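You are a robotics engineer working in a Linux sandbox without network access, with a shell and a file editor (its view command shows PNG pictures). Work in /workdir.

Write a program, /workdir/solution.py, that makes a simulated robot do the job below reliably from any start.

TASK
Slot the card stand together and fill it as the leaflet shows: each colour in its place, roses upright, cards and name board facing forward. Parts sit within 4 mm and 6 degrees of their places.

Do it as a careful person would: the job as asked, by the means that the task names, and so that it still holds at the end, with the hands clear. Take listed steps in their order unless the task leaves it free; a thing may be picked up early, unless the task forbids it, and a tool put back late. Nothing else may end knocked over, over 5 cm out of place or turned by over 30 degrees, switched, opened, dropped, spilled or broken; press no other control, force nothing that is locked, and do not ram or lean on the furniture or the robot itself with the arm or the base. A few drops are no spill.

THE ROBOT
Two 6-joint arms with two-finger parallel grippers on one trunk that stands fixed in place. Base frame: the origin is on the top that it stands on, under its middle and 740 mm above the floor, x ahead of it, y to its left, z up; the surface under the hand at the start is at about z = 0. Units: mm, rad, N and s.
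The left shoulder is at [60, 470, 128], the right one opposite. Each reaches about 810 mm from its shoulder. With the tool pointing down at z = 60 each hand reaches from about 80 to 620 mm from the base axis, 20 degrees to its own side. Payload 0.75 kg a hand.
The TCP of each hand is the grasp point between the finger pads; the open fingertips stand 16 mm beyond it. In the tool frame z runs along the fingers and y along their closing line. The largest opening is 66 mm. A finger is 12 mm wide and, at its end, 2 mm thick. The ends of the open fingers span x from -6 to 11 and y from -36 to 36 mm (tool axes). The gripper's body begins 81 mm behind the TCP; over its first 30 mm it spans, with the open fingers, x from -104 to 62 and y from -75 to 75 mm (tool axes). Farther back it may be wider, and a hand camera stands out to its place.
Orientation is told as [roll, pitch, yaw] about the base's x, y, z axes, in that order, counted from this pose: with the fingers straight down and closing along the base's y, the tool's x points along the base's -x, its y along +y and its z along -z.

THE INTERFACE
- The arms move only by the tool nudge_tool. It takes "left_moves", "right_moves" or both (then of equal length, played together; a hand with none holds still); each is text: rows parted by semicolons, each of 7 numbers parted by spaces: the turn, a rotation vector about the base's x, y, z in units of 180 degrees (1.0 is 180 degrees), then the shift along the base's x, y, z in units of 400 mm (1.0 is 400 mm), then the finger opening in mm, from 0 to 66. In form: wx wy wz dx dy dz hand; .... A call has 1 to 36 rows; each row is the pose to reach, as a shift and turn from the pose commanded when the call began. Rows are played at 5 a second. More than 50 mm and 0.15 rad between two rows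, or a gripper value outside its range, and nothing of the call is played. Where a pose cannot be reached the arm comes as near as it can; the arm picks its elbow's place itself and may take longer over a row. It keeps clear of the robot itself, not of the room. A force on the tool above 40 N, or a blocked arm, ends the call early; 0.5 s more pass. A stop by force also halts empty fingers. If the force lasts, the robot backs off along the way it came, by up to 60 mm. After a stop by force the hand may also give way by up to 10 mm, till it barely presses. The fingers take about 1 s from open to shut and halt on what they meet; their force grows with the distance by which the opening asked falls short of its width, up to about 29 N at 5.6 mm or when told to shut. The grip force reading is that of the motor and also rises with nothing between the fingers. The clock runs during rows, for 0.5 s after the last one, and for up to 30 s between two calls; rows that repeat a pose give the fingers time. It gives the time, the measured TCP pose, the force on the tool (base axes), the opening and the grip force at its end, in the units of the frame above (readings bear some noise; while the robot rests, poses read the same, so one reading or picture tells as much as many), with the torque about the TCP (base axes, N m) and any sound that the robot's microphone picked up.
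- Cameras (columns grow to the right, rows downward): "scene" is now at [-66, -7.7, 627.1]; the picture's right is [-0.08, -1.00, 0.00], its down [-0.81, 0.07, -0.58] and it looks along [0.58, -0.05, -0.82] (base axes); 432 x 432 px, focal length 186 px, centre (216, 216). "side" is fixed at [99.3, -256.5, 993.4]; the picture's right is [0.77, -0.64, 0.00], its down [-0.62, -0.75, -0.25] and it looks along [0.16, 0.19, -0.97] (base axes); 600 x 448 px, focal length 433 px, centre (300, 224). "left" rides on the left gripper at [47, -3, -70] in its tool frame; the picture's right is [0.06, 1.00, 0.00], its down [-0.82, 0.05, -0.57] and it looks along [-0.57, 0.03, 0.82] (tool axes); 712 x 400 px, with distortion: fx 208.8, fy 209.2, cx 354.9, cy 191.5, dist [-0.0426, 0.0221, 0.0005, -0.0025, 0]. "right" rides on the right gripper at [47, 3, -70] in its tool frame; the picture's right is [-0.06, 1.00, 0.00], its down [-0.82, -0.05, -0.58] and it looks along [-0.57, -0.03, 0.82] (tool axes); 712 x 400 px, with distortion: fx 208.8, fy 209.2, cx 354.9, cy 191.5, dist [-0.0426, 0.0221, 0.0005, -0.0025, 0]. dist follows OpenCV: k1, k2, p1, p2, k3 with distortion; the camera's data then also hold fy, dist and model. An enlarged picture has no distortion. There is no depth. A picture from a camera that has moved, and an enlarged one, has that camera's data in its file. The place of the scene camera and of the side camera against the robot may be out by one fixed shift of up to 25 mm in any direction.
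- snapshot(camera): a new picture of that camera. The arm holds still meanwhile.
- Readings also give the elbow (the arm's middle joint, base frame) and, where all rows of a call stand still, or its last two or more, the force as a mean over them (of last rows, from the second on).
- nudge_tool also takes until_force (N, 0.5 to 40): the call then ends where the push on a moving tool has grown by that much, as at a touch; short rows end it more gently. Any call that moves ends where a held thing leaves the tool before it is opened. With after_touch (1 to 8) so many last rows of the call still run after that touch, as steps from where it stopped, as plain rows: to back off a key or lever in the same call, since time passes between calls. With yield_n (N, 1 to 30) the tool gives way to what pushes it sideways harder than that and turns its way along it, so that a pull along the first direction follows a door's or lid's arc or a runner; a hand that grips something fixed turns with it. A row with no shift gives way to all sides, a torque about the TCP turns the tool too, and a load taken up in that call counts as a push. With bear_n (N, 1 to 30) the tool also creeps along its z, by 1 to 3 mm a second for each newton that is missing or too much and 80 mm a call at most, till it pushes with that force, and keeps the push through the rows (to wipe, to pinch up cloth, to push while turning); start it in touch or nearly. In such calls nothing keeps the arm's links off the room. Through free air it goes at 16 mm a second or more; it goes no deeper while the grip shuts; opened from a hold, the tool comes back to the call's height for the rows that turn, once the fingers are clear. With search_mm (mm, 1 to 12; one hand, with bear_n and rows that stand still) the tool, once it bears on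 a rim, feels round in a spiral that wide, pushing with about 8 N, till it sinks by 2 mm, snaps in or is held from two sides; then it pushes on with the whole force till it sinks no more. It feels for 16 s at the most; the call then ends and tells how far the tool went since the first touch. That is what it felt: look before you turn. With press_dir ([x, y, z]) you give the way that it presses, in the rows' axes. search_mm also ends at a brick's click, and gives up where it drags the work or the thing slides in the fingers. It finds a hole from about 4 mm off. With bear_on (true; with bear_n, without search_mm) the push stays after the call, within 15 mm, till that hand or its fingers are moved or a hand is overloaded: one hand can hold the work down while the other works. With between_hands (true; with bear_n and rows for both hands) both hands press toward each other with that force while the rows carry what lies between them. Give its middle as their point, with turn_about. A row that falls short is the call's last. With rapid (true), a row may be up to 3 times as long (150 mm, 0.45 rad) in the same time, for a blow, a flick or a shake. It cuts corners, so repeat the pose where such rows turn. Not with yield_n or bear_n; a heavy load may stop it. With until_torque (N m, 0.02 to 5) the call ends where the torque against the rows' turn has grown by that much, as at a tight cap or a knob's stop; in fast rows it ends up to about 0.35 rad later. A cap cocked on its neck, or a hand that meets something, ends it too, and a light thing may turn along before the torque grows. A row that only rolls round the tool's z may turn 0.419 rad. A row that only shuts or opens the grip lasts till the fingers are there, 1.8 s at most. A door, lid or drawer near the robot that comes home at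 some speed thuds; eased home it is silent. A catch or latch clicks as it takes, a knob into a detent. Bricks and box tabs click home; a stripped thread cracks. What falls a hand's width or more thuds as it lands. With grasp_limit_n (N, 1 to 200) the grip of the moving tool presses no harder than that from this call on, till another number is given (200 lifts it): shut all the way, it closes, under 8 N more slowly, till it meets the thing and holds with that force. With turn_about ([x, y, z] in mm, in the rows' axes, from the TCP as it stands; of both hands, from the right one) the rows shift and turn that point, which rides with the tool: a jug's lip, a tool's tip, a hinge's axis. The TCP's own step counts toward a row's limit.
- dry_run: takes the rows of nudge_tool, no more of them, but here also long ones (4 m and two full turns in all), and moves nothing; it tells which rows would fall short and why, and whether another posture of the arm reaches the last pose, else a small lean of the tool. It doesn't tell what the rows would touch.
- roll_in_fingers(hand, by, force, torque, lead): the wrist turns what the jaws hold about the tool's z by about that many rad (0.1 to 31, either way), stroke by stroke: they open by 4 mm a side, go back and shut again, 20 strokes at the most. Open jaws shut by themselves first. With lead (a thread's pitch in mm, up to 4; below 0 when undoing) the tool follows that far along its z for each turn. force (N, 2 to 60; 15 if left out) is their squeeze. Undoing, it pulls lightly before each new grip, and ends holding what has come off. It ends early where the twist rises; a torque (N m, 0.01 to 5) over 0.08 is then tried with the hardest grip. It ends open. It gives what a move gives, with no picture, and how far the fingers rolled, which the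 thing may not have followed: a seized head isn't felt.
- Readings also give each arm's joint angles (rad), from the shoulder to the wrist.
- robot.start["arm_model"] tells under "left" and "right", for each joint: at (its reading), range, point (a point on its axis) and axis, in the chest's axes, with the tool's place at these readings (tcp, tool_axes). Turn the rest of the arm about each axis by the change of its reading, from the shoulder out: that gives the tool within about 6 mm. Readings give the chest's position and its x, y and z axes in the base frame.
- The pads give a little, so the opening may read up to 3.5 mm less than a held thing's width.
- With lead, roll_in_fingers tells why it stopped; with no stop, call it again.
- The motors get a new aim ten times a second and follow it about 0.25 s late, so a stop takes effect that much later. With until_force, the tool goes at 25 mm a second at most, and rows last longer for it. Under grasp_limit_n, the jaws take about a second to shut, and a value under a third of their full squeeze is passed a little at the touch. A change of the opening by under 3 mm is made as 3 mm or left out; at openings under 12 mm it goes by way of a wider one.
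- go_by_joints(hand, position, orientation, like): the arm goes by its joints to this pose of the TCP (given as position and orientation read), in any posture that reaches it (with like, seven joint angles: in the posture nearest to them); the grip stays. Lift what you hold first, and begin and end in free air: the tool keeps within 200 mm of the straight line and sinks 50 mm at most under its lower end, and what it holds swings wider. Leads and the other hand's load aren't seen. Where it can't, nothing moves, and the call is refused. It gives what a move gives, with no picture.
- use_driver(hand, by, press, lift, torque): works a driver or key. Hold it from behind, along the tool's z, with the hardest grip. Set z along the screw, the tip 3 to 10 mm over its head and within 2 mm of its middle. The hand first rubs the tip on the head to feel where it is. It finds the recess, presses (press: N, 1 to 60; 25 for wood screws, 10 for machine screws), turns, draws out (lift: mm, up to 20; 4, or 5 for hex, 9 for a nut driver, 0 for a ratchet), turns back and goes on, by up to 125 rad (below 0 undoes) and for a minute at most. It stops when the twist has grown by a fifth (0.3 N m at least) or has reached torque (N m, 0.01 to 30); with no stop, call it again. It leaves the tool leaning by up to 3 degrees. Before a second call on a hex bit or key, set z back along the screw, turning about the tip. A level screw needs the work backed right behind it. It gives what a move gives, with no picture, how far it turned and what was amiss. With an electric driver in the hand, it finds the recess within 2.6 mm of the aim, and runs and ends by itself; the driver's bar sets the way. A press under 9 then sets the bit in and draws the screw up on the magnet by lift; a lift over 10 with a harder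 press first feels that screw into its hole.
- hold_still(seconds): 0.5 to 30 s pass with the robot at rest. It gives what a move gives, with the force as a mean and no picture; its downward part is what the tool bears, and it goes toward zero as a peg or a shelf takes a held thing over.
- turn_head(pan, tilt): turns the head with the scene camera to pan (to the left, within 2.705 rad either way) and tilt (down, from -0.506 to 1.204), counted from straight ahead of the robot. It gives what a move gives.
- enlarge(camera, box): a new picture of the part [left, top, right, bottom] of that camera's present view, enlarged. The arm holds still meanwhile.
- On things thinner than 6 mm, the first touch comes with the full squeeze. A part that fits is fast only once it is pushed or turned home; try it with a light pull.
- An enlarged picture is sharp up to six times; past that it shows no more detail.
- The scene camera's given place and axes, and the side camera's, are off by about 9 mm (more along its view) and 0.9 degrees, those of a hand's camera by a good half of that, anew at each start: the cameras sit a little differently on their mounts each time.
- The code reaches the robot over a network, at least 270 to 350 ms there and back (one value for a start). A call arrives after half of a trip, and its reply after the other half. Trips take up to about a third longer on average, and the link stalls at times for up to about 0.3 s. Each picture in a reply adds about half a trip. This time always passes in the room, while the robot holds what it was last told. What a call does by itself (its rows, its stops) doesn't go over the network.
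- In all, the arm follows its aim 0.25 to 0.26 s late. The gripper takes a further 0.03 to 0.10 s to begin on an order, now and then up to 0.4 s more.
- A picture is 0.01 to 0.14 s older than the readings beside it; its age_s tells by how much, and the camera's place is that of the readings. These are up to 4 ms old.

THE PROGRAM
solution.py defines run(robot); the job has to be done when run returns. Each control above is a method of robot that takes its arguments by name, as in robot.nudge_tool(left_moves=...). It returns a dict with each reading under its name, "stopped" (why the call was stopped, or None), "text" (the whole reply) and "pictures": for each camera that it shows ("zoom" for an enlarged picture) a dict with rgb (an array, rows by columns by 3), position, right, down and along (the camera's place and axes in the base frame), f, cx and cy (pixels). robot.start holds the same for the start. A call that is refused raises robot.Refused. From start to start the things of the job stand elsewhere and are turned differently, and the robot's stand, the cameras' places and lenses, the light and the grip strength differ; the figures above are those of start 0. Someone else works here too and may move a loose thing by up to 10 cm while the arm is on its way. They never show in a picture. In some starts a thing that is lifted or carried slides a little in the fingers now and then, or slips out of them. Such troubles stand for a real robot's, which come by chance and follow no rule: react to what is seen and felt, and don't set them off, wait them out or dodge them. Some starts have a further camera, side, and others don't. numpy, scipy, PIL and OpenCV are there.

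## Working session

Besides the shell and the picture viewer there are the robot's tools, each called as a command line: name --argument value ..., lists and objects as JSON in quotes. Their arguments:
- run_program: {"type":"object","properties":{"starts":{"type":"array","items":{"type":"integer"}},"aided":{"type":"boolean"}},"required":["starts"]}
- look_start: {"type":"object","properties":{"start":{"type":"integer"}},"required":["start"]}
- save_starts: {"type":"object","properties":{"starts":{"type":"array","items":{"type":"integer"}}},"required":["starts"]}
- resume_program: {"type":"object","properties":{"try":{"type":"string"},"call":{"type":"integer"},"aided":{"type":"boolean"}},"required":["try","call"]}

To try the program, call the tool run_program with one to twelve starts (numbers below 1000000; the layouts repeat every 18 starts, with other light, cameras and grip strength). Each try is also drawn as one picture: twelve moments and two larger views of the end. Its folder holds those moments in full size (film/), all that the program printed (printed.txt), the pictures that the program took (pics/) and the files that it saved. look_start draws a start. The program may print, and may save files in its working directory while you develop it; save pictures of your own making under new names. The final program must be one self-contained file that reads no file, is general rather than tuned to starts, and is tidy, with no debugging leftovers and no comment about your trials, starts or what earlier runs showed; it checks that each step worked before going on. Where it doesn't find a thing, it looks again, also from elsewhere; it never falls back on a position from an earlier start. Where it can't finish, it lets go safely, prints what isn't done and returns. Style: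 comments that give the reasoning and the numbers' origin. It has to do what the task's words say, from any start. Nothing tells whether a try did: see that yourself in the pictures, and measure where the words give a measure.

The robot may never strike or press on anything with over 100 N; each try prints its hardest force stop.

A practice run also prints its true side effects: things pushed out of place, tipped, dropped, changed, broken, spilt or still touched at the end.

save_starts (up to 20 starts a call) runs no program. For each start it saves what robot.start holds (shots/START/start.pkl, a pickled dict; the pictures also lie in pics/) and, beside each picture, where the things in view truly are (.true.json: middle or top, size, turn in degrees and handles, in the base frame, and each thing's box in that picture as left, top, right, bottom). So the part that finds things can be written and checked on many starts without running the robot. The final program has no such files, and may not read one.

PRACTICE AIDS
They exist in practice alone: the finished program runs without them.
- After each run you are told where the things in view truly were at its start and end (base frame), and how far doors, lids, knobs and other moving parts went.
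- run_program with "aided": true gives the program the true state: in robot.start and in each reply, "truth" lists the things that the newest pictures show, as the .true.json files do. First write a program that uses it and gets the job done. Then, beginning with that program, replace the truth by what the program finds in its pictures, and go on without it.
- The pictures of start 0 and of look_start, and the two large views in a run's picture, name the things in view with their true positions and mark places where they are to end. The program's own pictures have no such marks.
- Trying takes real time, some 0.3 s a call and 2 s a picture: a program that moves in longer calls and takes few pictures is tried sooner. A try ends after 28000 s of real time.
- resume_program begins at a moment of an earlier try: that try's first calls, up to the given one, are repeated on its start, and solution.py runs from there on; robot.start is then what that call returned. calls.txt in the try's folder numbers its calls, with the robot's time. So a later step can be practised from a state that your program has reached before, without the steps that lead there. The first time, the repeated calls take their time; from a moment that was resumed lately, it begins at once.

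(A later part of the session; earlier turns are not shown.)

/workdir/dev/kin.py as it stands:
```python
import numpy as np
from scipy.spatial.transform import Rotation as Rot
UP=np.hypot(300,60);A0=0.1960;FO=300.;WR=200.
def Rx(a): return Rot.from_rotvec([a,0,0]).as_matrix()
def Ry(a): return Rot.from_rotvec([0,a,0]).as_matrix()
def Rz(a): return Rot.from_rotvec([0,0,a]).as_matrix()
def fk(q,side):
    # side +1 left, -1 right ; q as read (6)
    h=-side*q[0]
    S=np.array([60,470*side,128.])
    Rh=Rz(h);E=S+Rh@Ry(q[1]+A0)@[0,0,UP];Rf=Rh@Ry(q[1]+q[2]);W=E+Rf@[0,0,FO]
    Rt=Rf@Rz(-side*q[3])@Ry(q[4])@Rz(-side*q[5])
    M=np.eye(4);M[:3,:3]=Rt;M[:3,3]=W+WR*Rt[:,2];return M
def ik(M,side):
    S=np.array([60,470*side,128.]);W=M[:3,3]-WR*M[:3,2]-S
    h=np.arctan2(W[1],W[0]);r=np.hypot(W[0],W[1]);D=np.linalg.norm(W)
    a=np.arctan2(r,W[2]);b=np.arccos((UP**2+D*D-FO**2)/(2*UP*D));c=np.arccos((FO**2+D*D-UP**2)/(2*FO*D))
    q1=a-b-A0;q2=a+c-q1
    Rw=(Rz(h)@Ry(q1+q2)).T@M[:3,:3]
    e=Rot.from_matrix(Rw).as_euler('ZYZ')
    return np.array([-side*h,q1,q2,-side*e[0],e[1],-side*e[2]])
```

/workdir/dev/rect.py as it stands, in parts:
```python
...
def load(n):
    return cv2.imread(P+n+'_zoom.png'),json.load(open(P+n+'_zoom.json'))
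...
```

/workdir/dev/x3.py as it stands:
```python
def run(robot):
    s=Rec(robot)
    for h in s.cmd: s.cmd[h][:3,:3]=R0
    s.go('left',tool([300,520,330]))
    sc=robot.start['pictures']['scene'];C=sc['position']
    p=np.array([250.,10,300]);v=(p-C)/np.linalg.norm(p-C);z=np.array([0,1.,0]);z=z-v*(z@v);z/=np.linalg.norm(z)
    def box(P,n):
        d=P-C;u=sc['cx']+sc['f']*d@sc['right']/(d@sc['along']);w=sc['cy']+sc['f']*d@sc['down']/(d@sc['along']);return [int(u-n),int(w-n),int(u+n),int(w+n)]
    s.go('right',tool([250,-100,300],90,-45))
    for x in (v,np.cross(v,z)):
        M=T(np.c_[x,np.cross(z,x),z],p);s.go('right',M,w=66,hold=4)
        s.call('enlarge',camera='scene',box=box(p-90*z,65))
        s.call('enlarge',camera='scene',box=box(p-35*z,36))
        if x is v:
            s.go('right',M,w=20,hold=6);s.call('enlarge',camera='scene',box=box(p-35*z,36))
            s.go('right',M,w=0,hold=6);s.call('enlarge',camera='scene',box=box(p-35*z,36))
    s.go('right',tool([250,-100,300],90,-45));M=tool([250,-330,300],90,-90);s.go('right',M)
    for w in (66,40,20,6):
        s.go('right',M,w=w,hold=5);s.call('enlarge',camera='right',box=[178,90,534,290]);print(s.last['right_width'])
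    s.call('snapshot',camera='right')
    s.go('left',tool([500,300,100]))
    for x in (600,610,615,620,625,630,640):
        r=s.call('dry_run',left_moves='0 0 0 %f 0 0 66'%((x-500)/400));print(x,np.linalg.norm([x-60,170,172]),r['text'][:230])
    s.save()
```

View /workdir/pics/a.png

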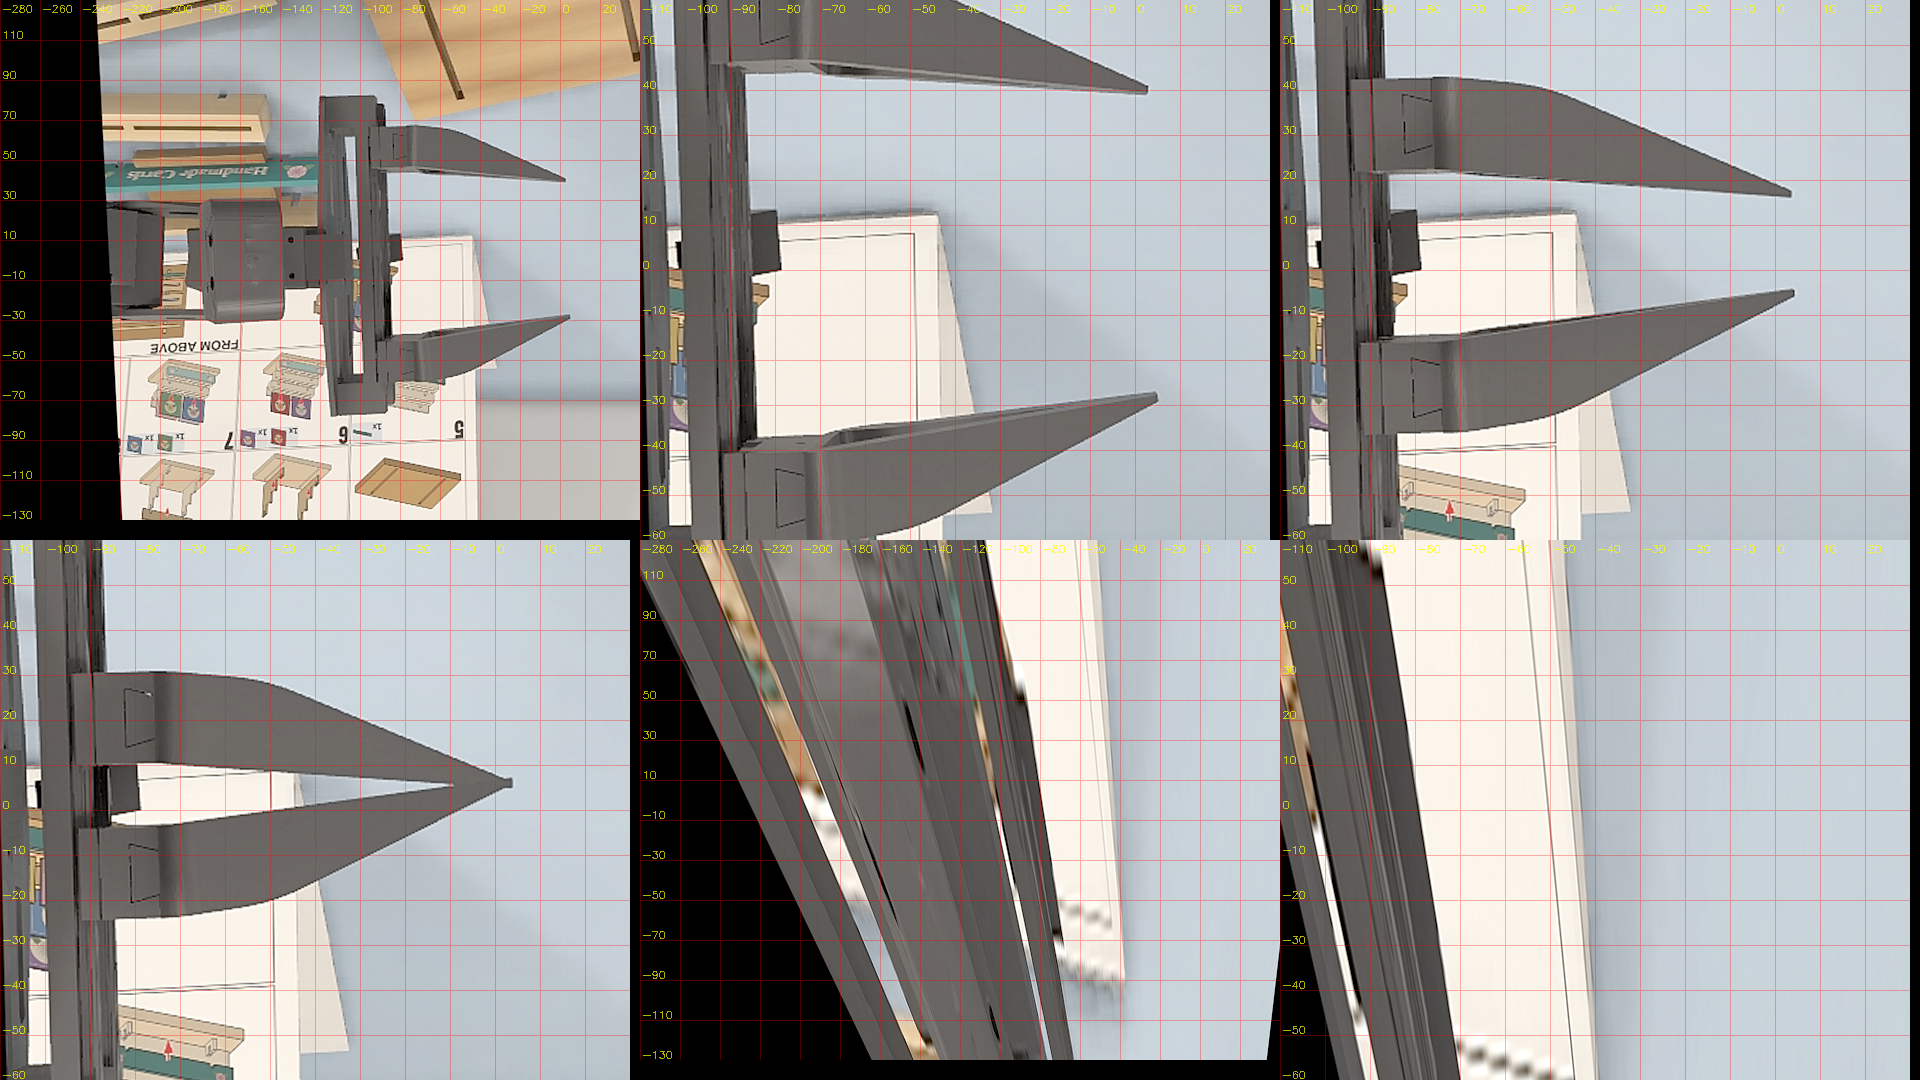

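View /workdir/pics/b.png

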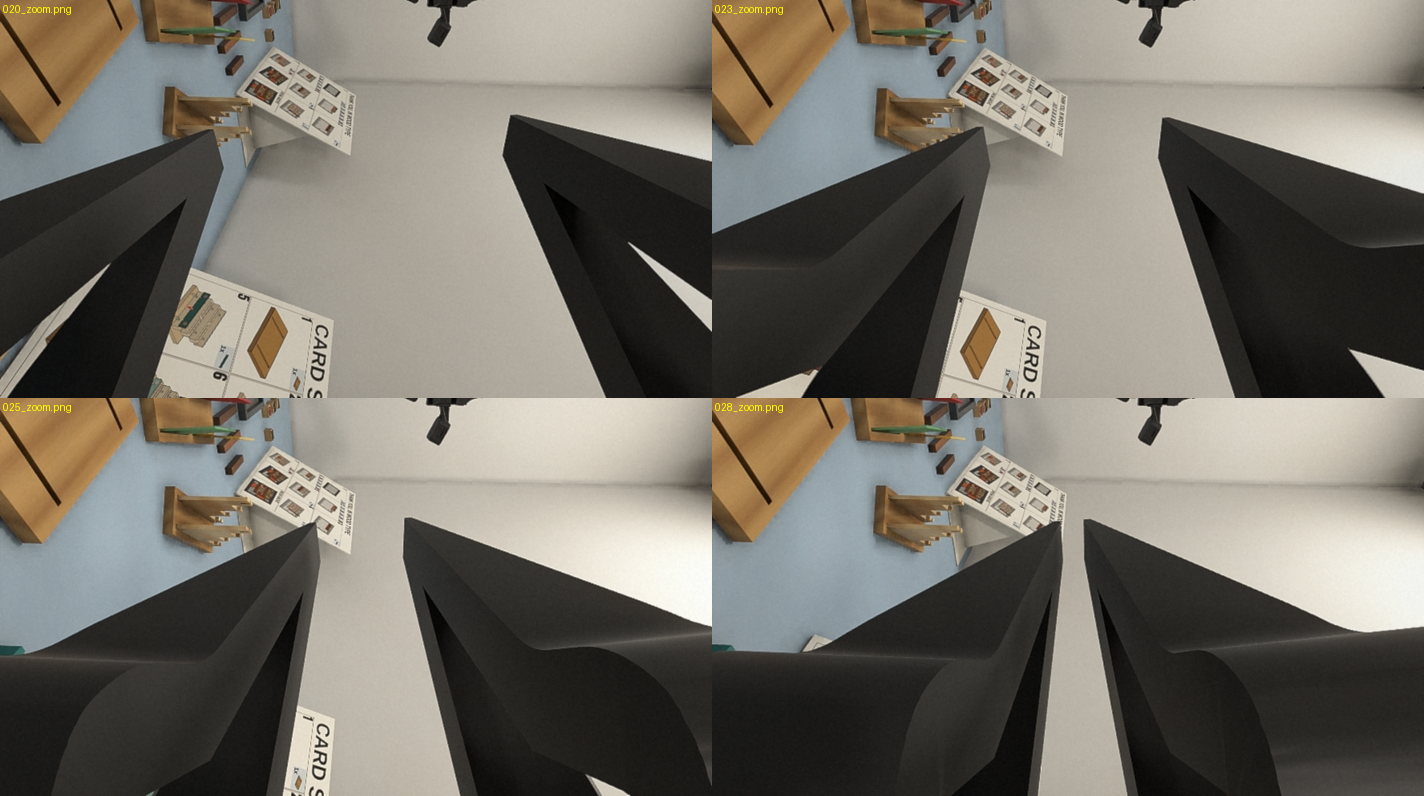

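```bash
cd /workdir
cat > dev/p1_geom.py <<'EOF'
import itertools

import cv2
import numpy as np
from scipy.spatial.transform import Rotation

cv2.setNumThreads(1)
DEG = np.pi / 180


# ----------------------------------------------------------------------------
# Poses (4 x 4 matrices, mm)
# ----------------------------------------------------------------------------

def turn(vector):
    return cv2.Rodrigues(np.asarray(vector, float))[0]


def turn_vector(matrix):
    return Rotation.from_matrix(matrix[:3, :3]).as_rotvec()


def pose(place=(0, 0, 0), rotation=(0, 0, 0)):
    """The pose with this place and rotation (a matrix or a rotation vector)."""
    out = np.eye(4)
    out[:3, :3] = rotation if np.ndim(rotation) == 2 else turn(rotation)
    out[:3, 3] = place
    return out


def flat(x, y, yaw, z=0.0):
    return pose((x, y, z), (0, 0, yaw))


def inv(p):
    return pose(-p[:3, :3].T @ p[:3, 3], p[:3, :3].T)


def apply(p, points):
    return np.asarray(points, float) @ p[:3, :3].T + p[:3, 3]


def twist(p):
    return np.r_[p[:3, 3], turn_vector(p)]


def yaw_of(p):
    return np.arctan2(p[1, 0], p[0, 0])


def unit(v):
    return v / np.maximum(np.linalg.norm(v, axis=-1, keepdims=True), 1e-9)


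def between(a, b, share):
    """The pose that lies this share of the way from a to b."""
    step = turn_vector(b[:3, :3] @ a[:3, :3].T)
    return pose(a[:3, 3] + share * (b[:3, 3] - a[:3, 3]), turn(share * step) @ a[:3, :3])


# ----------------------------------------------------------------------------
# Shapes: unions of convex six-sided pieces
# ----------------------------------------------------------------------------

CORNER_BITS = np.array(list(itertools.product((0, 1), repeat=3)))
PIECE_EDGES = [(a, a | bit) for a in range(8) for bit in (1, 2, 4) if not a & bit]


def taper(low, high, z0, z1):
    """A piece with the section low = (x0, x1, y0, y1) at z0 and high at z1."""
    return np.array([[(low, high)[k][i], (low, high)[k][2 + j], (z0, z1)[k]]
                     for i, j, k in CORNER_BITS], float)


def box(x0, x1, y0, y1, z0, z1):
    return taper((x0, x1, y0, y1), (x0, x1, y0, y1), z0, z1)


def planes_of(piece):
    """Outward normals and offsets of the six sides."""
    planes = []
    for axis, end in itertools.product(range(3), (0, 1)):
        side = piece[CORNER_BITS[:, axis] == end]
        normal = unit(np.cross(side[3] - side[0], side[2] - side[1]))
        normal *= np.sign(normal @ (side.mean(0) - piece.mean(0)))
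        planes.append([*normal, normal @ side.mean(0)])
    return np.array(planes)


def carve(block, cuts):
    """The boxes that are left of a block when the cuts are taken out of it."""
    left = [tuple(block)]
    for cut in cuts:
        rests = []
        for rest in left:
            rest = list(rest)
            if any(cut[i] >= rest[i + 1] or cut[i + 1] <= rest[i] for i in (0, 2, 4)):
                rests.append(rest)
                continue
            for i in (4, 2, 0):
                if cut[i] > rest[i]:
                    rests.append(rest[:i + 1] + [cut[i]] + rest[i + 2:])
                    rest[i] = cut[i]
                if cut[i + 1] < rest[i + 1]:
                    rests.append(rest[:i] + [cut[i + 1]] + rest[i + 1:])
                    rest[i + 1] = cut[i + 1]
        left = rests
    return [box(*rest) for rest in left]


class Shape:
    def __init__(self, pieces, hollows=(), outline=True):
        self.pieces = np.array(pieces)
        self.planes = np.array([planes_of(piece) for piece in pieces])
        self.low = self.pieces.min((0, 1))
        self.high = self.pieces.max((0, 1))
        self.corners = box(*np.c_[self.low, self.high].ravel())
        self.hull = planes_of(self.corners)[None]
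        self.hollows = np.reshape(hollows, (-1, 3, 2))
        self.edges = self.find_edges() if outline else np.zeros((0, 2, 3))

    def distance(self, points):
        """How far points lie outside (never too much), below 0 inside."""
        heights = points @ self.planes[..., :3].reshape(-1, 3).T - self.planes[..., 3].ravel()
        return heights.reshape(len(points), -1, 6).max(2).min(1)

    def find_edges(self):
        """The creases of the union: stretches of the pieces' edges round which
        the solid fills neither half of a small ring nor all of it."""
        ring = (np.arange(16) + 0.5) * np.pi / 8
        lines = {}
        for piece in self.pieces:
            for a, b in piece[PIECE_EDGES]:
                along = unit(b - a)
                across = unit(np.cross(along, np.eye(3)[np.argmin(abs(along))]))
                circle = 0.1 * (np.outer(np.cos(ring), across) + np.outer(np.sin(ring), np.cross(along, across)))
                foot = a - (a @ along) * along
                marks = np.unique(np.clip(self.pieces.reshape(-1, 3) @ along, a @ along, b @ along).round(2))
                for start, end in zip(marks, marks[1:]):
                    filled = (self.distance(foot + (start + end) / 2 * along + circle) < 1e-6).sum()
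                    if filled not in (8, 16):
                        lines.setdefault(tuple(np.r_[foot, along].round(3) + 0.0), []).append([start, end])
        edges = []
        for line, spans in lines.items():
            joined = []
            for start, end in sorted(spans):
                if joined and start <= joined[-1][1] + 0.01:
                    joined[-1][1] = max(end, joined[-1][1])
                else:
                    joined.append([start, end])
            edges += [line[:3] + np.outer(span, line[3:]) for span in joined if span[1] - span[0] > 2]
        return np.array(edges)

    def cast(self, origin, rays):
        """Where rays from one origin first meet the shape: their length factors
        (inf for a miss) and the normals there."""
        reach = np.full(len(rays), np.inf)
        normals = np.zeros((len(rays), 3))
        near = np.flatnonzero(np.isfinite(enter(self.hull, origin, rays)[0][:, 0]))
        if len(near):
            lengths, sides = enter(self.planes, origin, rays[near])
            first = lengths.argmin(1)
            rows = np.arange(len(near))
            reach[near] = lengths[rows, first]
            normals[near] = self.planes[first, sides[rows, first], :3]
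        return reach, normals


def enter(planes, origin, rays):
    """For each ray and convex piece: where it goes in, and through which side."""
    slopes = (rays @ planes[..., :3].reshape(-1, 3).T).reshape(len(rays), -1, 6)
    slopes[slopes == 0] = 1e-12
    crossings = (planes[..., 3] - planes[..., :3] @ origin) / slopes
    inward = np.where(slopes < 0, crossings, -np.inf)
    first = inward.max(2)
    last = np.where(slopes > 0, crossings, np.inf).min(2)
    return np.where((first <= last) & (first > 0), first, np.inf), inward.argmax(2)


def slotted(width, depth, height, slots=(), notches=()):
    """A block on its bottom centre. Slots (x, y, length, width, depth) are cut
    from above, notches (x, width, depth) from below and right across."""
    cuts = [(x - a / 2, x + a / 2, y - b / 2, y + b / 2, height - d, height + 1) for x, y, a, b, d in slots]
    under = [(x - a / 2, x + a / 2, -depth, depth, -1, d) for x, a, d in notches]
    return Shape(carve((-width / 2, width / 2, -depth / 2, depth / 2, 0, height), cuts + under), cuts)
EOF
cat > dev/p2_parts.py <<'EOF'


# ----------------------------------------------------------------------------
# The kit. Sizes are measured from close-up pictures of the parts. Every part has
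# its origin at its bottom centre and the stand's axes: x to the right as seen
# from the front, y from the front to the back, z up.
# ----------------------------------------------------------------------------

PANEL_X = 70.0      # the panels, and all notches that take them, are at +-70
JOINT = 6.8         # width of a slot or notch for a 6 mm board
CARD_X = 50.2       # middles of the two card slots of a ledge
CARD_DEPTH = 18.0
BASE_TOP = 19.0
PANEL_FOOT = 5.0    # floor of the base's slots


def stepped_panel():
    """The side panel as columns (front, back, height); posts have a 1 mm bevel."""
    seats = [(-62.4, -55.6, 20), (-49.6, -22.8, 24), (-17.0, 9.8, 54), (15.6, 42.4, 84), (51.0, 57.8, 102)]
    posts = [(-70, -62.4, 32), (-55.6, -49.6, 32), (-22.8, -17.0, 62), (9.8, 15.6, 92),
             (42.4, 51.0, 118), (57.8, 70, 118)]
    pieces = [box(-3, 3, a, b, 0, top) for a, b, top in seats]
    for a, b, top in posts:
        pieces.append(box(-3, 3, a, b, 0, top - 1))
        pieces.append(taper((-3, 3, a, b), (-2, 2, a + 1, b - 1), top - 1, top))
    return Shape(pieces)


def notches(depth):
    return [(x, JOINT, depth) for x in (-PANEL_X, PANEL_X)]


BASE = slotted(224, 162, BASE_TOP, [(x, 0, JOINT, 142, BASE_TOP - PANEL_FOOT) for x in (-PANEL_X, PANEL_X)])
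PANEL = stepped_panel()
RAIL = slotted(208, 6, 40, notches=notches(14))
BOARD = slotted(208, 6, 32, notches=notches(6))
LEDGE = slotted(208, 26, 30, [(x, 0, 92.4, 4.4, CARD_DEPTH) for x in (-CARD_X, CARD_X)], notches(7))
CARD = slotted(90, 3, 90)

# The three blocks in which the parts stand ready.
PANEL_BLOCK = slotted(72, 160, 16, [(x, 0, 7.5, 144, 11) for x in (-22, 22)])
BOARD_BLOCK = slotted(110, 68, 13, [(0, y, 112, 7.5, 8) for y in (-21, 21)])
CARD_BLOCK = slotted(212, 148, 20, [(x, y, 94, 4.4, 15) for x in (-54, 54) for y in (-60, 0, 60)])

# Colours (RGB) of faces that look up, in a picture in which the table has TABLE.
TABLE = np.array([125.0, 150, 175])
PALE_WOOD, DARK_WOOD, TEAL, BLACK = (205, 175, 125), (180, 130, 75), (45, 125, 118), (30, 31, 34)
CARD_COLOURS = {"purple": (135, 90, 175), "red": (175, 45, 50), "blue": (70, 125, 195),
                "green": (75, 150, 80), "pink": (215, 125, 155), "yellow": (210, 175, 45)}
EOF
cat > dev/p3_vision.py <<'EOF'


# ----------------------------------------------------------------------------
# Vision: the known shapes are fitted to the edges in the pictures. Cameras, hands
# and parts are frames in one tree, with one joint covariance (a Kalman filter).
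# ----------------------------------------------------------------------------

def spread(mm, degrees):
    """Standard deviations of a pose: one number or three for each half."""
    return np.r_[np.broadcast_to(mm, 3), np.broadcast_to(degrees, 3) * DEG] + 1e-5


class Frame:
    def __init__(self, name, parent, local, shape=None, colour=BLACK):
        self.name, self.parent, self.local = name, parent, local
        self.shape, self.colour = shape, np.array(colour, float)
        self.slot = None    # its six rows of the covariance; None where it is taken as exact

    @property
    def world(self):
        return self.local if self.parent is None else self.parent.world @ self.local

    def chain(self):
        return [self] + ([] if self.parent is None else self.parent.chain())


class View:
    """An enlarged picture (these have no distortion) and the frame of its camera."""

    def __init__(self, picture, camera):
        self.camera = camera
        self.rgb = picture["rgb"]
        self.image = cv2.GaussianBlur(self.rgb.astype(np.float32), (0, 0), 0.7)
        self.size = np.array(self.rgb.shape[1::-1])
        self.focal = np.array([picture["f"], picture.get("fy", picture["f"])], float)
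        self.centre = np.array([picture["cx"], picture["cy"]]) - 0.5    # pixel centres at whole numbers

    def project(self, points):
        """Pixels of points that are given in the camera's frame."""
        return points[..., :2] / np.maximum(points[..., 2:], 1e-3) * self.focal + self.centre

    def rays(self, pixels):
        return np.c_[(pixels - self.centre) / self.focal, np.ones(len(pixels))]

    def inside(self, pixels, margin=3):
        return ((pixels >= margin) & (pixels < self.size - 1 - margin)).all(-1)

    def colours(self, pixels):
        grid = pixels.reshape(len(pixels), -1, 2).astype(np.float32)
        out = cv2.remap(self.image, grid, None, cv2.INTER_LINEAR, borderMode=cv2.BORDER_REPLICATE)
        return out.reshape(pixels.shape[:-1] + (3,))


def tones(rgb):
    """Log colours with brightness played down, since shadows change it and leave the hue."""
    logs = np.log(rgb + 12)
    return logs - 0.7 * logs.mean(-1, keepdims=True)


class Samples:
    """Points on visible edges, as arrays with one row for each."""

    def __init__(self, **arrays):
        self.__dict__.update(arrays)

    def __len__(self):
        return len(self.pixel)

    def __getitem__(self, rows):
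        return Samples(**{key: value[rows] for key, value in self.__dict__.items()})


class Model:
    """All frames, how well each is known, and the fit to pictures."""

    def __init__(self):
        self.frames = []
        self.covariance = np.zeros((0, 0))
        self.random = np.random.default_rng(0)

    def add(self, frame, sigma=None):
        self.frames.append(frame)
        if sigma is not None:
            count = len(self.covariance)
            frame.slot = slice(count, count + 6)
            self.covariance = np.pad(self.covariance, (0, 6))
            self.loosen(frame, sigma)
        return frame

    def loosen(self, frame, sigma):
        self.covariance[frame.slot, frame.slot] += np.diag(sigma ** 2)

    def reset(self, frame, parent, local, sigma):
        """Hang a frame anew, forgetting what was known of it."""
        frame.parent, frame.local = parent, local
        self.covariance[frame.slot] = 0
        self.covariance[:, frame.slot] = 0
        self.loosen(frame, sigma)

    def state(self):
        return [(frame, frame.parent, frame.local) for frame in self.frames], self.covariance.copy()

    def restore(self, state):
        for frame, parent, local in state[0]:
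            frame.parent, frame.local = parent, local
        self.covariance = state[1].copy()

    def displace(self, state, change):
        for frame, _, local in state[0]:
            if frame.slot is not None:
                frame.local = local @ pose(change[frame.slot][:3], change[frame.slot][3:])

    def motion(self, frame, observer):
        """How the unknowns move a frame against an observer: 6 rows (shift of the
        observer's origin and turn, in its axes) by one column for each unknown."""
        out = np.zeros((6, len(self.covariance)))
        to_observer = inv(observer.world)
        for sign, chain in ((1, frame.chain()), (-1, observer.chain())):
            for link in chain:
                if link.slot is not None:
                    seen = to_observer @ link.world
                    axes = seen[:3, :3]
                    out[:, link.slot] += sign * np.block([[axes, np.cross(seen[:3, 3], axes.T).T],
                                                          [np.zeros((3, 3)), axes]])
        return out

    def doubt(self, frame, other):
        """Standard deviations of a frame's pose against another, in its own axes."""
        rows = self.motion(other, frame)
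        return np.sqrt(np.diag(rows @ self.covariance @ rows.T))

    def trace(self, view, rays):
        """Depth and expected colour along rays of a view."""
        camera = view.camera.world
        depth = np.full(len(rays), np.inf)
        colour = np.tile(TABLE, (len(rays), 1))
        for body in self.frames:
            if body.shape is None:
                continue
            placed = body.world
            local = inv(placed) @ camera
            directions = rays @ local[:3, :3].T
            reach, normals = body.shape.cast(local[:3, 3], directions)
            hit = np.flatnonzero(reach < depth)
            if len(hit):
                depth[hit] = reach[hit]
                # The light comes from above: upright faces have about 0.62 of a top's brightness.
                shade = 0.62 + 0.38 * np.clip(normals[hit] @ placed[2, :3], -0.5, 1)
                points = local[:3, 3] + reach[hit, None] * directions[hit] + 0.05 * normals[hit]
                for hollow in body.shape.hollows:
                    within = ((points > hollow[:, 0]) & (points < hollow[:, 1])).all(1)
                    shade[within & (points[:, 2] < body.shape.high[2])] = 0.3
                colour[hit] = shade[:, None] * body.colour
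        return depth, colour

    def samples(self, view, bodies, spacing=7.0, most=12):
        """Points on the edges of the bodies that this view should show."""
        to_camera = inv(view.camera.world)
        found = []
        for index, body in enumerate(bodies):
            edges = apply(to_camera @ body.world, body.shape.edges)
            # Spread the points evenly over the stretch of each edge that is in the picture.
            shares = np.linspace(0, 1, 33)
            dense = edges[:, :1] + shares[:, None] * (edges[:, 1:] - edges[:, :1])
            pixels = view.project(dense)
            shown = view.inside(pixels) & (dense[..., 2] > 15)
            first, last = shown.argmax(1), 32 - shown[:, ::-1].argmax(1)
            rows = np.arange(len(edges))
            a, b = dense[rows, first], dense[rows, last]
            line = pixels[rows, last] - pixels[rows, first]
            length = np.linalg.norm(line, axis=1) * shown.any(1)
            counts = np.where(length < 5, 0, np.clip(length / spacing, 1, most)).astype(int)
            edge = np.repeat(rows, counts)
            share = (np.arange(len(edge)) - np.repeat(counts.cumsum() - counts, counts) + 0.5) / counts[edge]
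            share = share * a[edge, 2] / (share * a[edge, 2] + (1 - share) * b[edge, 2])
            found.append((a[edge] + share[:, None] * (b - a)[edge], unit(line[edge]), np.full(len(edge), index),
                          np.clip(length[edge] / counts[edge] * 0.3, 1, 4), counts[edge]))
        point, along, owner, stretch, count = (np.concatenate(column) for column in zip(*found))
        normal = along[:, ::-1] * [-1, 1]
        out = Samples(point=point, pixel=view.project(point), normal=normal, owner=owner, stretch=stretch,
                      weight=np.minimum(1, np.sqrt(3 / count)))
        if not len(out):
            return out
        out = out[self.trace(view, view.rays(out.pixel))[0] > out.point[:, 2] - 0.7]
        if not len(out):
            return out
        sides = self.trace(view, view.rays(np.r_[out.pixel + 1.5 * out.normal, out.pixel - 1.5 * out.normal]))
        ahead, behind = np.split(sides[1], 2)
        out.contrast = tones(ahead) - tones(behind)
        # Where both sides have the same colour there may be no edge to see.
        return out[np.linalg.norm(out.contrast, axis=1) > 0.06]

    def jacobian(self, view, bodies, samples):
        """Pixels by which each unknown moves each sample across its edge."""
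        scaled = samples.normal * view.focal / samples.point[:, 2:]
        gradient = np.c_[scaled, -(scaled * samples.point[:, :2]).sum(1) / samples.point[:, 2]]
        lever = np.c_[gradient, np.cross(samples.point, gradient)]
        out = np.zeros((len(samples), len(self.covariance)))
        for index in np.unique(samples.owner):
            rows = samples.owner == index
            out[rows] = lever[rows] @ self.motion(bodies[index], view.camera)
        return out

    def fit(self, views, bodies, groups=None):
        """Fit to views taken with nothing moved in between. Groups of bodies are
        searched for in turn, each narrowing the search for the next; then all are
        polished together. Gives {body: (share of its samples that match, their number)}."""
        state = self.state()
        prior = np.linalg.inv(self.covariance)
        change = np.zeros(len(prior))
        evidence = {}

        def solve():
            self.covariance = np.linalg.inv(prior + sum(e[0] for e in evidence.values()))
            self.covariance = (self.covariance + self.covariance.T) / 2
            change[:] = self.covariance @ sum((e[1] for e in evidence.values()), 0 * change)
            self.displace(state, change)

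        def gather(view, group, samples, rows, offset, weight):
            for index, body in enumerate(group):
                weighted = rows.T * (weight * (samples.owner == index))
                evidence[view, body] = weighted @ rows, weighted @ (offset + rows @ change)

        for view in views:
            for group in groups or [bodies]:
                for _ in range(3):
                    samples = self.samples(view, group)
                    if len(samples) < 6:
                        break
                    rows = self.jacobian(view, group, samples)
                    others = [e for key, e in evidence.items() if key[0] is not view or key[1] not in group]
                    known = np.linalg.inv(prior + sum(e[0] for e in others))
                    mean = known @ sum((e[1] for e in others), 0 * change)
                    offset, weight = search(view, samples, rows, mean - change, known, self.random)
                    before = change.copy()
                    gather(view, group, samples, rows, offset, weight)
                    solve()
                    if np.percentile(abs(rows @ (change - before)), 90) < 4:
                        break
        for tolerance in (1.6, 1.0):
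            quality = {body: np.zeros(2) for body in bodies}
            for view in views:
                samples = self.samples(view, bodies)
                if not len(samples):
                    continue
                places, strengths = edge_candidates(view, samples, 5)
                offset, match = nearest(places, strengths, np.zeros(len(samples)), tolerance)
                gather(view, bodies, samples, self.jacobian(view, bodies, samples), offset,
                       match * samples.weight / EDGE_NOISE ** 2)
                for index, body in enumerate(bodies):
                    rows = samples.owner == index
                    quality[body] += (match[rows] > 0.2).sum(), rows.sum()
            solve()
        return {body: (hits / max(count, 1), int(count)) for body, (hits, count) in quality.items()}


EDGE_NOISE = 0.8    # px; more than one sample scatters by, since neighbours err alike


def edge_candidates(view, samples, reach, keep=6):
    """Colour steps across each sample's edge, within reach pixels: where they are,
    and how well (0 to 1) each suits the step that is expected there."""
    steps = np.arange(-reach - 3, reach + 4)
    along = samples.normal[:, ::-1] * [1, -1] * samples.stretch[:, None]
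    pixels = samples.pixel[:, None] + steps[:, None] * samples.normal[:, None]
    profile = sum(view.colours(pixels + k * along[:, None]) for k in (-1, -0.5, 0, 0.5, 1)) / 5
    slope = np.linalg.norm(profile[:, 2:] - profile[:, :-2], axis=2)
    left, middle, right = slope[:, 1:-3], slope[:, 2:-2], slope[:, 3:-1]
    peak = (middle >= left) & (middle > right) & view.inside(pixels[:, 3:-3], 2)
    places = steps[3:-3] + 0.5 * (right - left) / np.maximum(2 * middle - left - right, 1e-6) * peak
    shades = tones(profile)
    step = shades[:, 5:-1] - shades[:, 1:-5]
    agreement = (unit(step) * unit(samples.contrast)[:, None]).sum(2)
    # Steps under about 6 grey levels are grain, of the wood or of the camera.
    strengths = peak * middle ** 2 / (middle ** 2 + 80) * np.clip(0.35 + 0.85 * agreement, 0.03, 1)
    best = np.argsort(-strengths, axis=1)[:, :keep]
    return np.take_along_axis(places, best, 1), np.take_along_axis(strengths, best, 1)


def nearest(places, strengths, expected, tolerance):
    """For each sample the candidate that best suits the expected place, and how well."""
    misses = (places - expected[..., None]) / np.expand_dims(tolerance, -1)
    matches = strengths / (1 + misses ** 2 / 2) ** 2
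    best = matches.argmax(-1)[..., None]
    return (np.take_along_axis(np.broadcast_to(places, matches.shape), best, -1)[..., 0],
            np.take_along_axis(matches, best, -1)[..., 0])


def search(view, samples, rows, mean, covariance, random, crowd=160):
    """Tell which picture edge belongs to which sample where the pose is too
    uncertain to take the nearest. Many guesses each tie a few random samples to
    edges; the guess that explains most of the other samples wins."""
    root = np.linalg.cholesky(covariance + 1e-14 * np.eye(len(mean)))
    used = np.flatnonzero(abs(rows).max(0) > 0)
    full = rows[:, used] @ root[used]
    sizes, axes = np.linalg.eigh(full.T @ full)
    count = int(np.clip((sizes > 0.1 * len(rows)).sum(), 1, 12))
    modes = full @ axes[:, -count:]
    centre = rows @ mean
    sigma = np.linalg.norm(full, axis=1)
    noise = np.sqrt(0.8 + np.maximum(sigma ** 2 - (modes ** 2).sum(1), 0))
    reach = int(np.clip(np.percentile(abs(centre) + 3 * sigma, 90), 5, 60))
    places, strengths = edge_candidates(view, samples, reach, keep=4 + reach // 6)
    places = places - centre[:, None]
    guesses = np.zeros((crowd, count))
    doubts = np.tile(np.eye(count), (crowd, 1, 1))
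    judges = random.permutation(len(rows))[:200]

    def scores(guesses, tolerance, rows):
        match = nearest(places[rows], strengths[rows], guesses @ modes[rows].T, tolerance * noise[rows])[1]
        return match @ samples.weight[rows] * len(modes) / len(match.T) - 0.7 * (guesses ** 2).sum(1)

    for stage in range(3 if reach > 8 else 1):
        for _ in range(count + 2):
            pick = random.choice(len(rows), crowd, p=samples.weight / samples.weight.sum())
            gain = np.einsum("hij,hj->hi", doubts, modes[pick])
            variance = (gain * modes[pick]).sum(1) + noise[pick] ** 2
            misses = places[pick] - (guesses * modes[pick]).sum(1)[:, None]
            odds = strengths[pick] ** 2 * np.exp(-misses ** 2 / (2 * variance[:, None]))
            choice = (np.c_[odds, np.full(crowd, 0.04)] / random.exponential(size=(crowd, odds.shape[1] + 1))).argmax(1)
            tied = choice < odds.shape[1]
            share = gain * (tied / variance)[:, None]
            guesses += share * misses[np.arange(crowd), choice * tied, None]
            doubts -= share[:, :, None] * gain[:, None]
        best = np.argsort(-scores(guesses, (2.5, 1.8, 1.4)[stage], judges))[:crowd // 4]
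        guesses, doubts = np.tile(guesses[best], (4, 1)), np.tile(doubts[best], (4, 1, 1))
    guesses = np.r_[guesses[:12], np.zeros((1, count))]
    for tolerance in (2.0, 1.5, 1.2):
        offset, match = nearest(places, strengths, guesses @ modes.T, tolerance * noise)
        weighted = modes.T * (match * samples.weight / noise ** 2)[:, None]
        guesses = np.linalg.solve(weighted @ modes + np.eye(count), weighted @ offset[..., None])[..., 0]
    winner = guesses[scores(guesses, 1.0, slice(None)).argmax()]
    offset, match = nearest(places, strengths, modes @ winner, 1.2 * noise)
    return offset + centre, match * samples.weight / (1.5 * noise) ** 2
EOF
cat > dev/dbg.py <<'EOF'
import pickle,sys,time,json,glob,os
def draw(model,view,bodies,scale=1.0):
    im=cv2.resize(view.rgb[...,::-1],None,fx=scale,fy=scale,interpolation=cv2.INTER_CUBIC);im=(255*(im/255.)**.8).astype('u1')
    s=model.samples(view,bodies,spacing=5,most=30)
    if len(s):
        p,q=edge_candidates(view,s,5);o,m=nearest(p,q,np.zeros(len(s)),1.0)
        for u,k in zip(s.pixel,m): cv2.circle(im,tuple((((u+.5)*scale-.5)*8).round().astype(int)),8,(0,255,0) if k>.2 else (0,0,255),-1,cv2.LINE_AA,3)
    return im
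def tile(ims,cols,out):
    h=max(i.shape[0] for i in ims);w=max(i.shape[1] for i in ims);rows=-(-len(ims)//cols);W=np.zeros((rows*h,cols*w,3),'u1')
    for k,i in enumerate(ims): W[k//cols*h:k//cols*h+i.shape[0],k%cols*w:k%cols*w+i.shape[1]]=i
    cv2.imwrite(out,W)
def campose(p):
    u,_,vt=np.linalg.svd(np.c_[p['right'],p['down'],p['along']]);return pose(p['position'],u@vt)
def tw(p): t=twist(p);return np.r_[t[:3],t[3:]/DEG].round(2)
np.set_printoptions(suppress=True,linewidth=200,precision=2)
EOF
cat > dev/t1.py <<'EOF'
L=pickle.load(open('runs/004_start0/log.pkl','rb'))
m=Model();t0=time.time()
fl=spread([1,1,0],[0,0,.7])
base=m.add(Frame('base',None,flat(277,-34,-33*DEG),BASE,DARK_WOOD),fl)
pb=m.add(Frame('pb',None,flat(559,169,160*DEG),PANEL_BLOCK,DARK_WOOD),fl)
B=[base,pb]
for x in(-22,22): B.append(m.add(Frame('panel',pb,pose((x,0,5)),PANEL,PALE_WOOD),spread([.4,1,0],[0,.3,.3])))
for x,y,a in[(160,-278,-145),(299,-355,-81),(376,-329,-97)]: B.append(m.add(Frame('ledge',None,flat(x,y,a*DEG),LEDGE,PALE_WOOD),fl))
bb=m.add(Frame('bb',None,flat(461,-278,-89*DEG),BOARD_BLOCK,DARK_WOOD),fl);B.append(bb)
B.append(m.add(Frame('board',bb,pose((0,-21,5)),BOARD,TEAL),spread([1,.4,0],[.5,0,.3])))
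B.append(m.add(Frame('rail',bb,pose((0,21,5)),RAIL,PALE_WOOD),spread([1,.4,0],[.5,0,.3])))
cb=m.add(Frame('cb',None,flat(294,238,-93*DEG),CARD_BLOCK,DARK_WOOD),fl);B.append(cb)
for (x,y),c in zip([(x,y) for y in(-60,0,60) for x in(-54,54)],['purple','blue','red','pink','yellow','green']):
    B.append(m.add(Frame(c,cb,pose((x,y,5)),CARD,CARD_COLOURS[c]),spread([1,.5,0],[3,0,.3])))
cams={};ims=[];VS=[]
for n,a,d,t in L:
    if n!='enlarge': last=d if 'left_position' in d else last;continue
    p=d['pictures']['zoom'];p['rgb']=cv2.imdecode(p['rgb'],1);c=a['camera']
    if c in('left','right') or c not in cams:
        cams[c]=m.add(Frame(c,None,campose(p)),spread(12,.7) if c in('scene','side') else spread(6,3))
    v=View(p,cams[c]);t0=time.time();q=m.fit([v],B);VS.append(v)
    e=inv(campose(p))@cams[c].local
    if c in('left','right'):
        Tl=pose(last[c+'_position'],Rotation.from_euler('xyz',last[c+'_orientation']).as_matrix()@np.diag([-1.,1,-1]));e=inv(Tl)@cams[c].local@inv(inv(Tl)@campose(p))
    print(c,'%.2f'%(time.time()-t0),tw(e),' '.join('%s %.2f/%d'%(b.name,*k) for b,k in q.items() if k[1]>20))
    ims.append(draw(m,v,B))
for b in B: print(b.name,tw(b.local))
tile(ims[:9],3,'pics/a.png');tile([i for i in ims[9:21]],3,'pics/b.png')
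EOF
cat > dev/run.sh <<'EOF'
#!/bin/bash
# usage: dev/run.sh script.py args  -> runs script with all parts prepended
cd /workdir; s=$1; shift
cat dev/p[0-9]_*.py dev/dbg.py $s > /tmp/_t_$$.py; OMP_NUM_THREADS=1 OPENBLAS_NUM_THREADS=1 python3 /tmp/_t_$$.py "$@"; rm /tmp/_t_$$.py
EOF
chmod +x dev/run.sh; time dev/run.sh dev/t1.py
```

```text
scene 0.15 [-9.82  6.03 15.61  0.51 -0.26 -0.28] pb 0.96/75 panel 0.98/94 panel 0.95/83 green 1.00/31
scene 0.04 [-8.14  0.93 17.85  0.17 -0.46 -0.18] base 0.99/127
scene 0.07 [-8.42 -0.2  17.99  0.06 -0.49 -0.1 ] base 0.98/42 ledge 0.99/93 ledge 0.97/112 bb 1.00/60 board 0.98/55 rail 0.93/57
scene 0.05 [-8.06  0.02 18.23  0.08 -0.51 -0.1 ] ledge 0.99/132 ledge 0.97/73
scene 0.13 [-7.51 -0.4  17.99  0.05 -0.55 -0.09] cb 0.99/141 purple 0.98/44 blue 0.98/41 red 0.96/47 pink 0.96/45 yellow 0.98/45 green 0.98/43
side 0.17 [  0.31 -21.09   4.31  -0.48   0.23  -0.  ] pb 0.99/96 panel 0.94/145 panel 0.93/145
side 0.04 [  0.33 -20.46   7.27  -0.4    0.23   0.02] base 1.00/119
side 0.05 [  0.88 -19.93   7.64  -0.37   0.19   0.05] ledge 1.00/85 bb 1.00/73 board 0.96/49 rail 0.91/67
side 0.05 [  1.36 -19.77   7.89  -0.36   0.17   0.05] ledge 0.78/123 ledge 0.94/85
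left 0.16 [ 3.61  1.46  5.19 -3.19 -0.92  0.04] pb 0.04/71 panel 0.33/112 panel 0.17/126
left 0.16 [-3.75 -1.57  7.16 -4.06 -0.45  6.17] pb 0.89/71 panel 0.95/112 panel 0.86/139
left 0.21 [-6.8  -6.4  -0.2  -2.61 -5.55  4.32] pb 0.93/69 panel 0.85/144 panel 0.77/147
left 0.29 [-12.59 -14.62  -1.94   2.1   -6.31   3.89] base 1.00/77 pb 0.98/50 panel 0.91/53 panel 0.95/64 purple 1.00/44 blue 1.00/59 red 1.00/56 pink 0.98/55 yellow 0.98/51 green 0.84/50
left 0.13 [-12.53  -4.3    5.81  -4.48  -2.91   5.23] base 0.99/92 ledge 0.22/86
left 0.08 [-11.04   3.33   9.3   -6.24   1.12   3.68] base 0.95/91
right 0.09 [-0.95  9.45  1.58 -1.49 -1.3   5.33] base 0.94/102 cb 0.16/43
right 0.13 [-1.96  5.08  2.46  2.24 -1.15  4.46] base 0.46/76 ledge 0.90/156
right 0.10 [-5.04  8.69  3.22  0.79 -1.87  5.02] ledge 0.98/148
right 0.15 [ 4.21  9.11  2.09 -1.26  0.67  4.92] base 0.15/41 ledge 1.00/114 ledge 0.38/89
right 0.18 [ 4.62  6.14  3.12 -0.87  0.73  5.09] ledge 0.92/152 ledge 0.86/103 board 0.68/40 rail 0.45/29
right 0.18 [ 0.37  6.22  2.69 -1.    0.22  5.64] ledge 1.00/64 bb 1.00/64 board 0.96/78 rail 0.88/81
right 0.18 [-2.14  7.26  1.89 -1.51 -1.26  5.2 ] ledge 1.00/82 bb 1.00/74 board 0.88/65 rail 0.79/68
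right 0.21 [-2.13  5.85  0.91  0.9  -2.4   4.69] base 0.28/93 ledge 1.00/57 ledge 0.96/92 bb 0.88/112 board 0.92/25 rail 0.95/44
base [276.51 -33.88  -0.    -0.     0.   -32.76]
pb [559.31 169.9    0.    -0.    -0.   159.89]
panel [-21.62   0.41   5.     0.    -0.64  -0.26]
panel [22.37  0.27  5.    0.   -0.6  -0.23]
ledge [ 159.91 -278.15    0.      0.     -0.   -144.41]
ledge [ 299.28 -355.72    0.     -0.     -0.    -80.56]
ledge [ 376.49 -329.66    0.      0.     -0.    -96.74]
bb [ 461.98 -278.16    0.      0.     -0.    -89.  ]
board [ -0.03 -20.96   5.     0.06   0.    -0.02]
rail [ 0.09 21.13  5.    0.08  0.   -0.01]
cb [293.67 238.82   0.    -0.    -0.   -92.64]
purple [-54.11 -60.02   5.     2.83  -0.     0.01]
blue [ 53.92 -59.75   5.01   2.94  -0.    -0.  ]
red [-54.08   0.16   5.    -3.39  -0.    -0.05]
pink [53.84  0.08  5.   -3.59 -0.   -0.02]
yellow [-54.21  60.12   4.99  -3.46  -0.    -0.08]
green [53.96 60.1   5.01  2.76  0.   -0.02]
real	0m4.913s
user	0m4.464s
sys	0m0.314s
```

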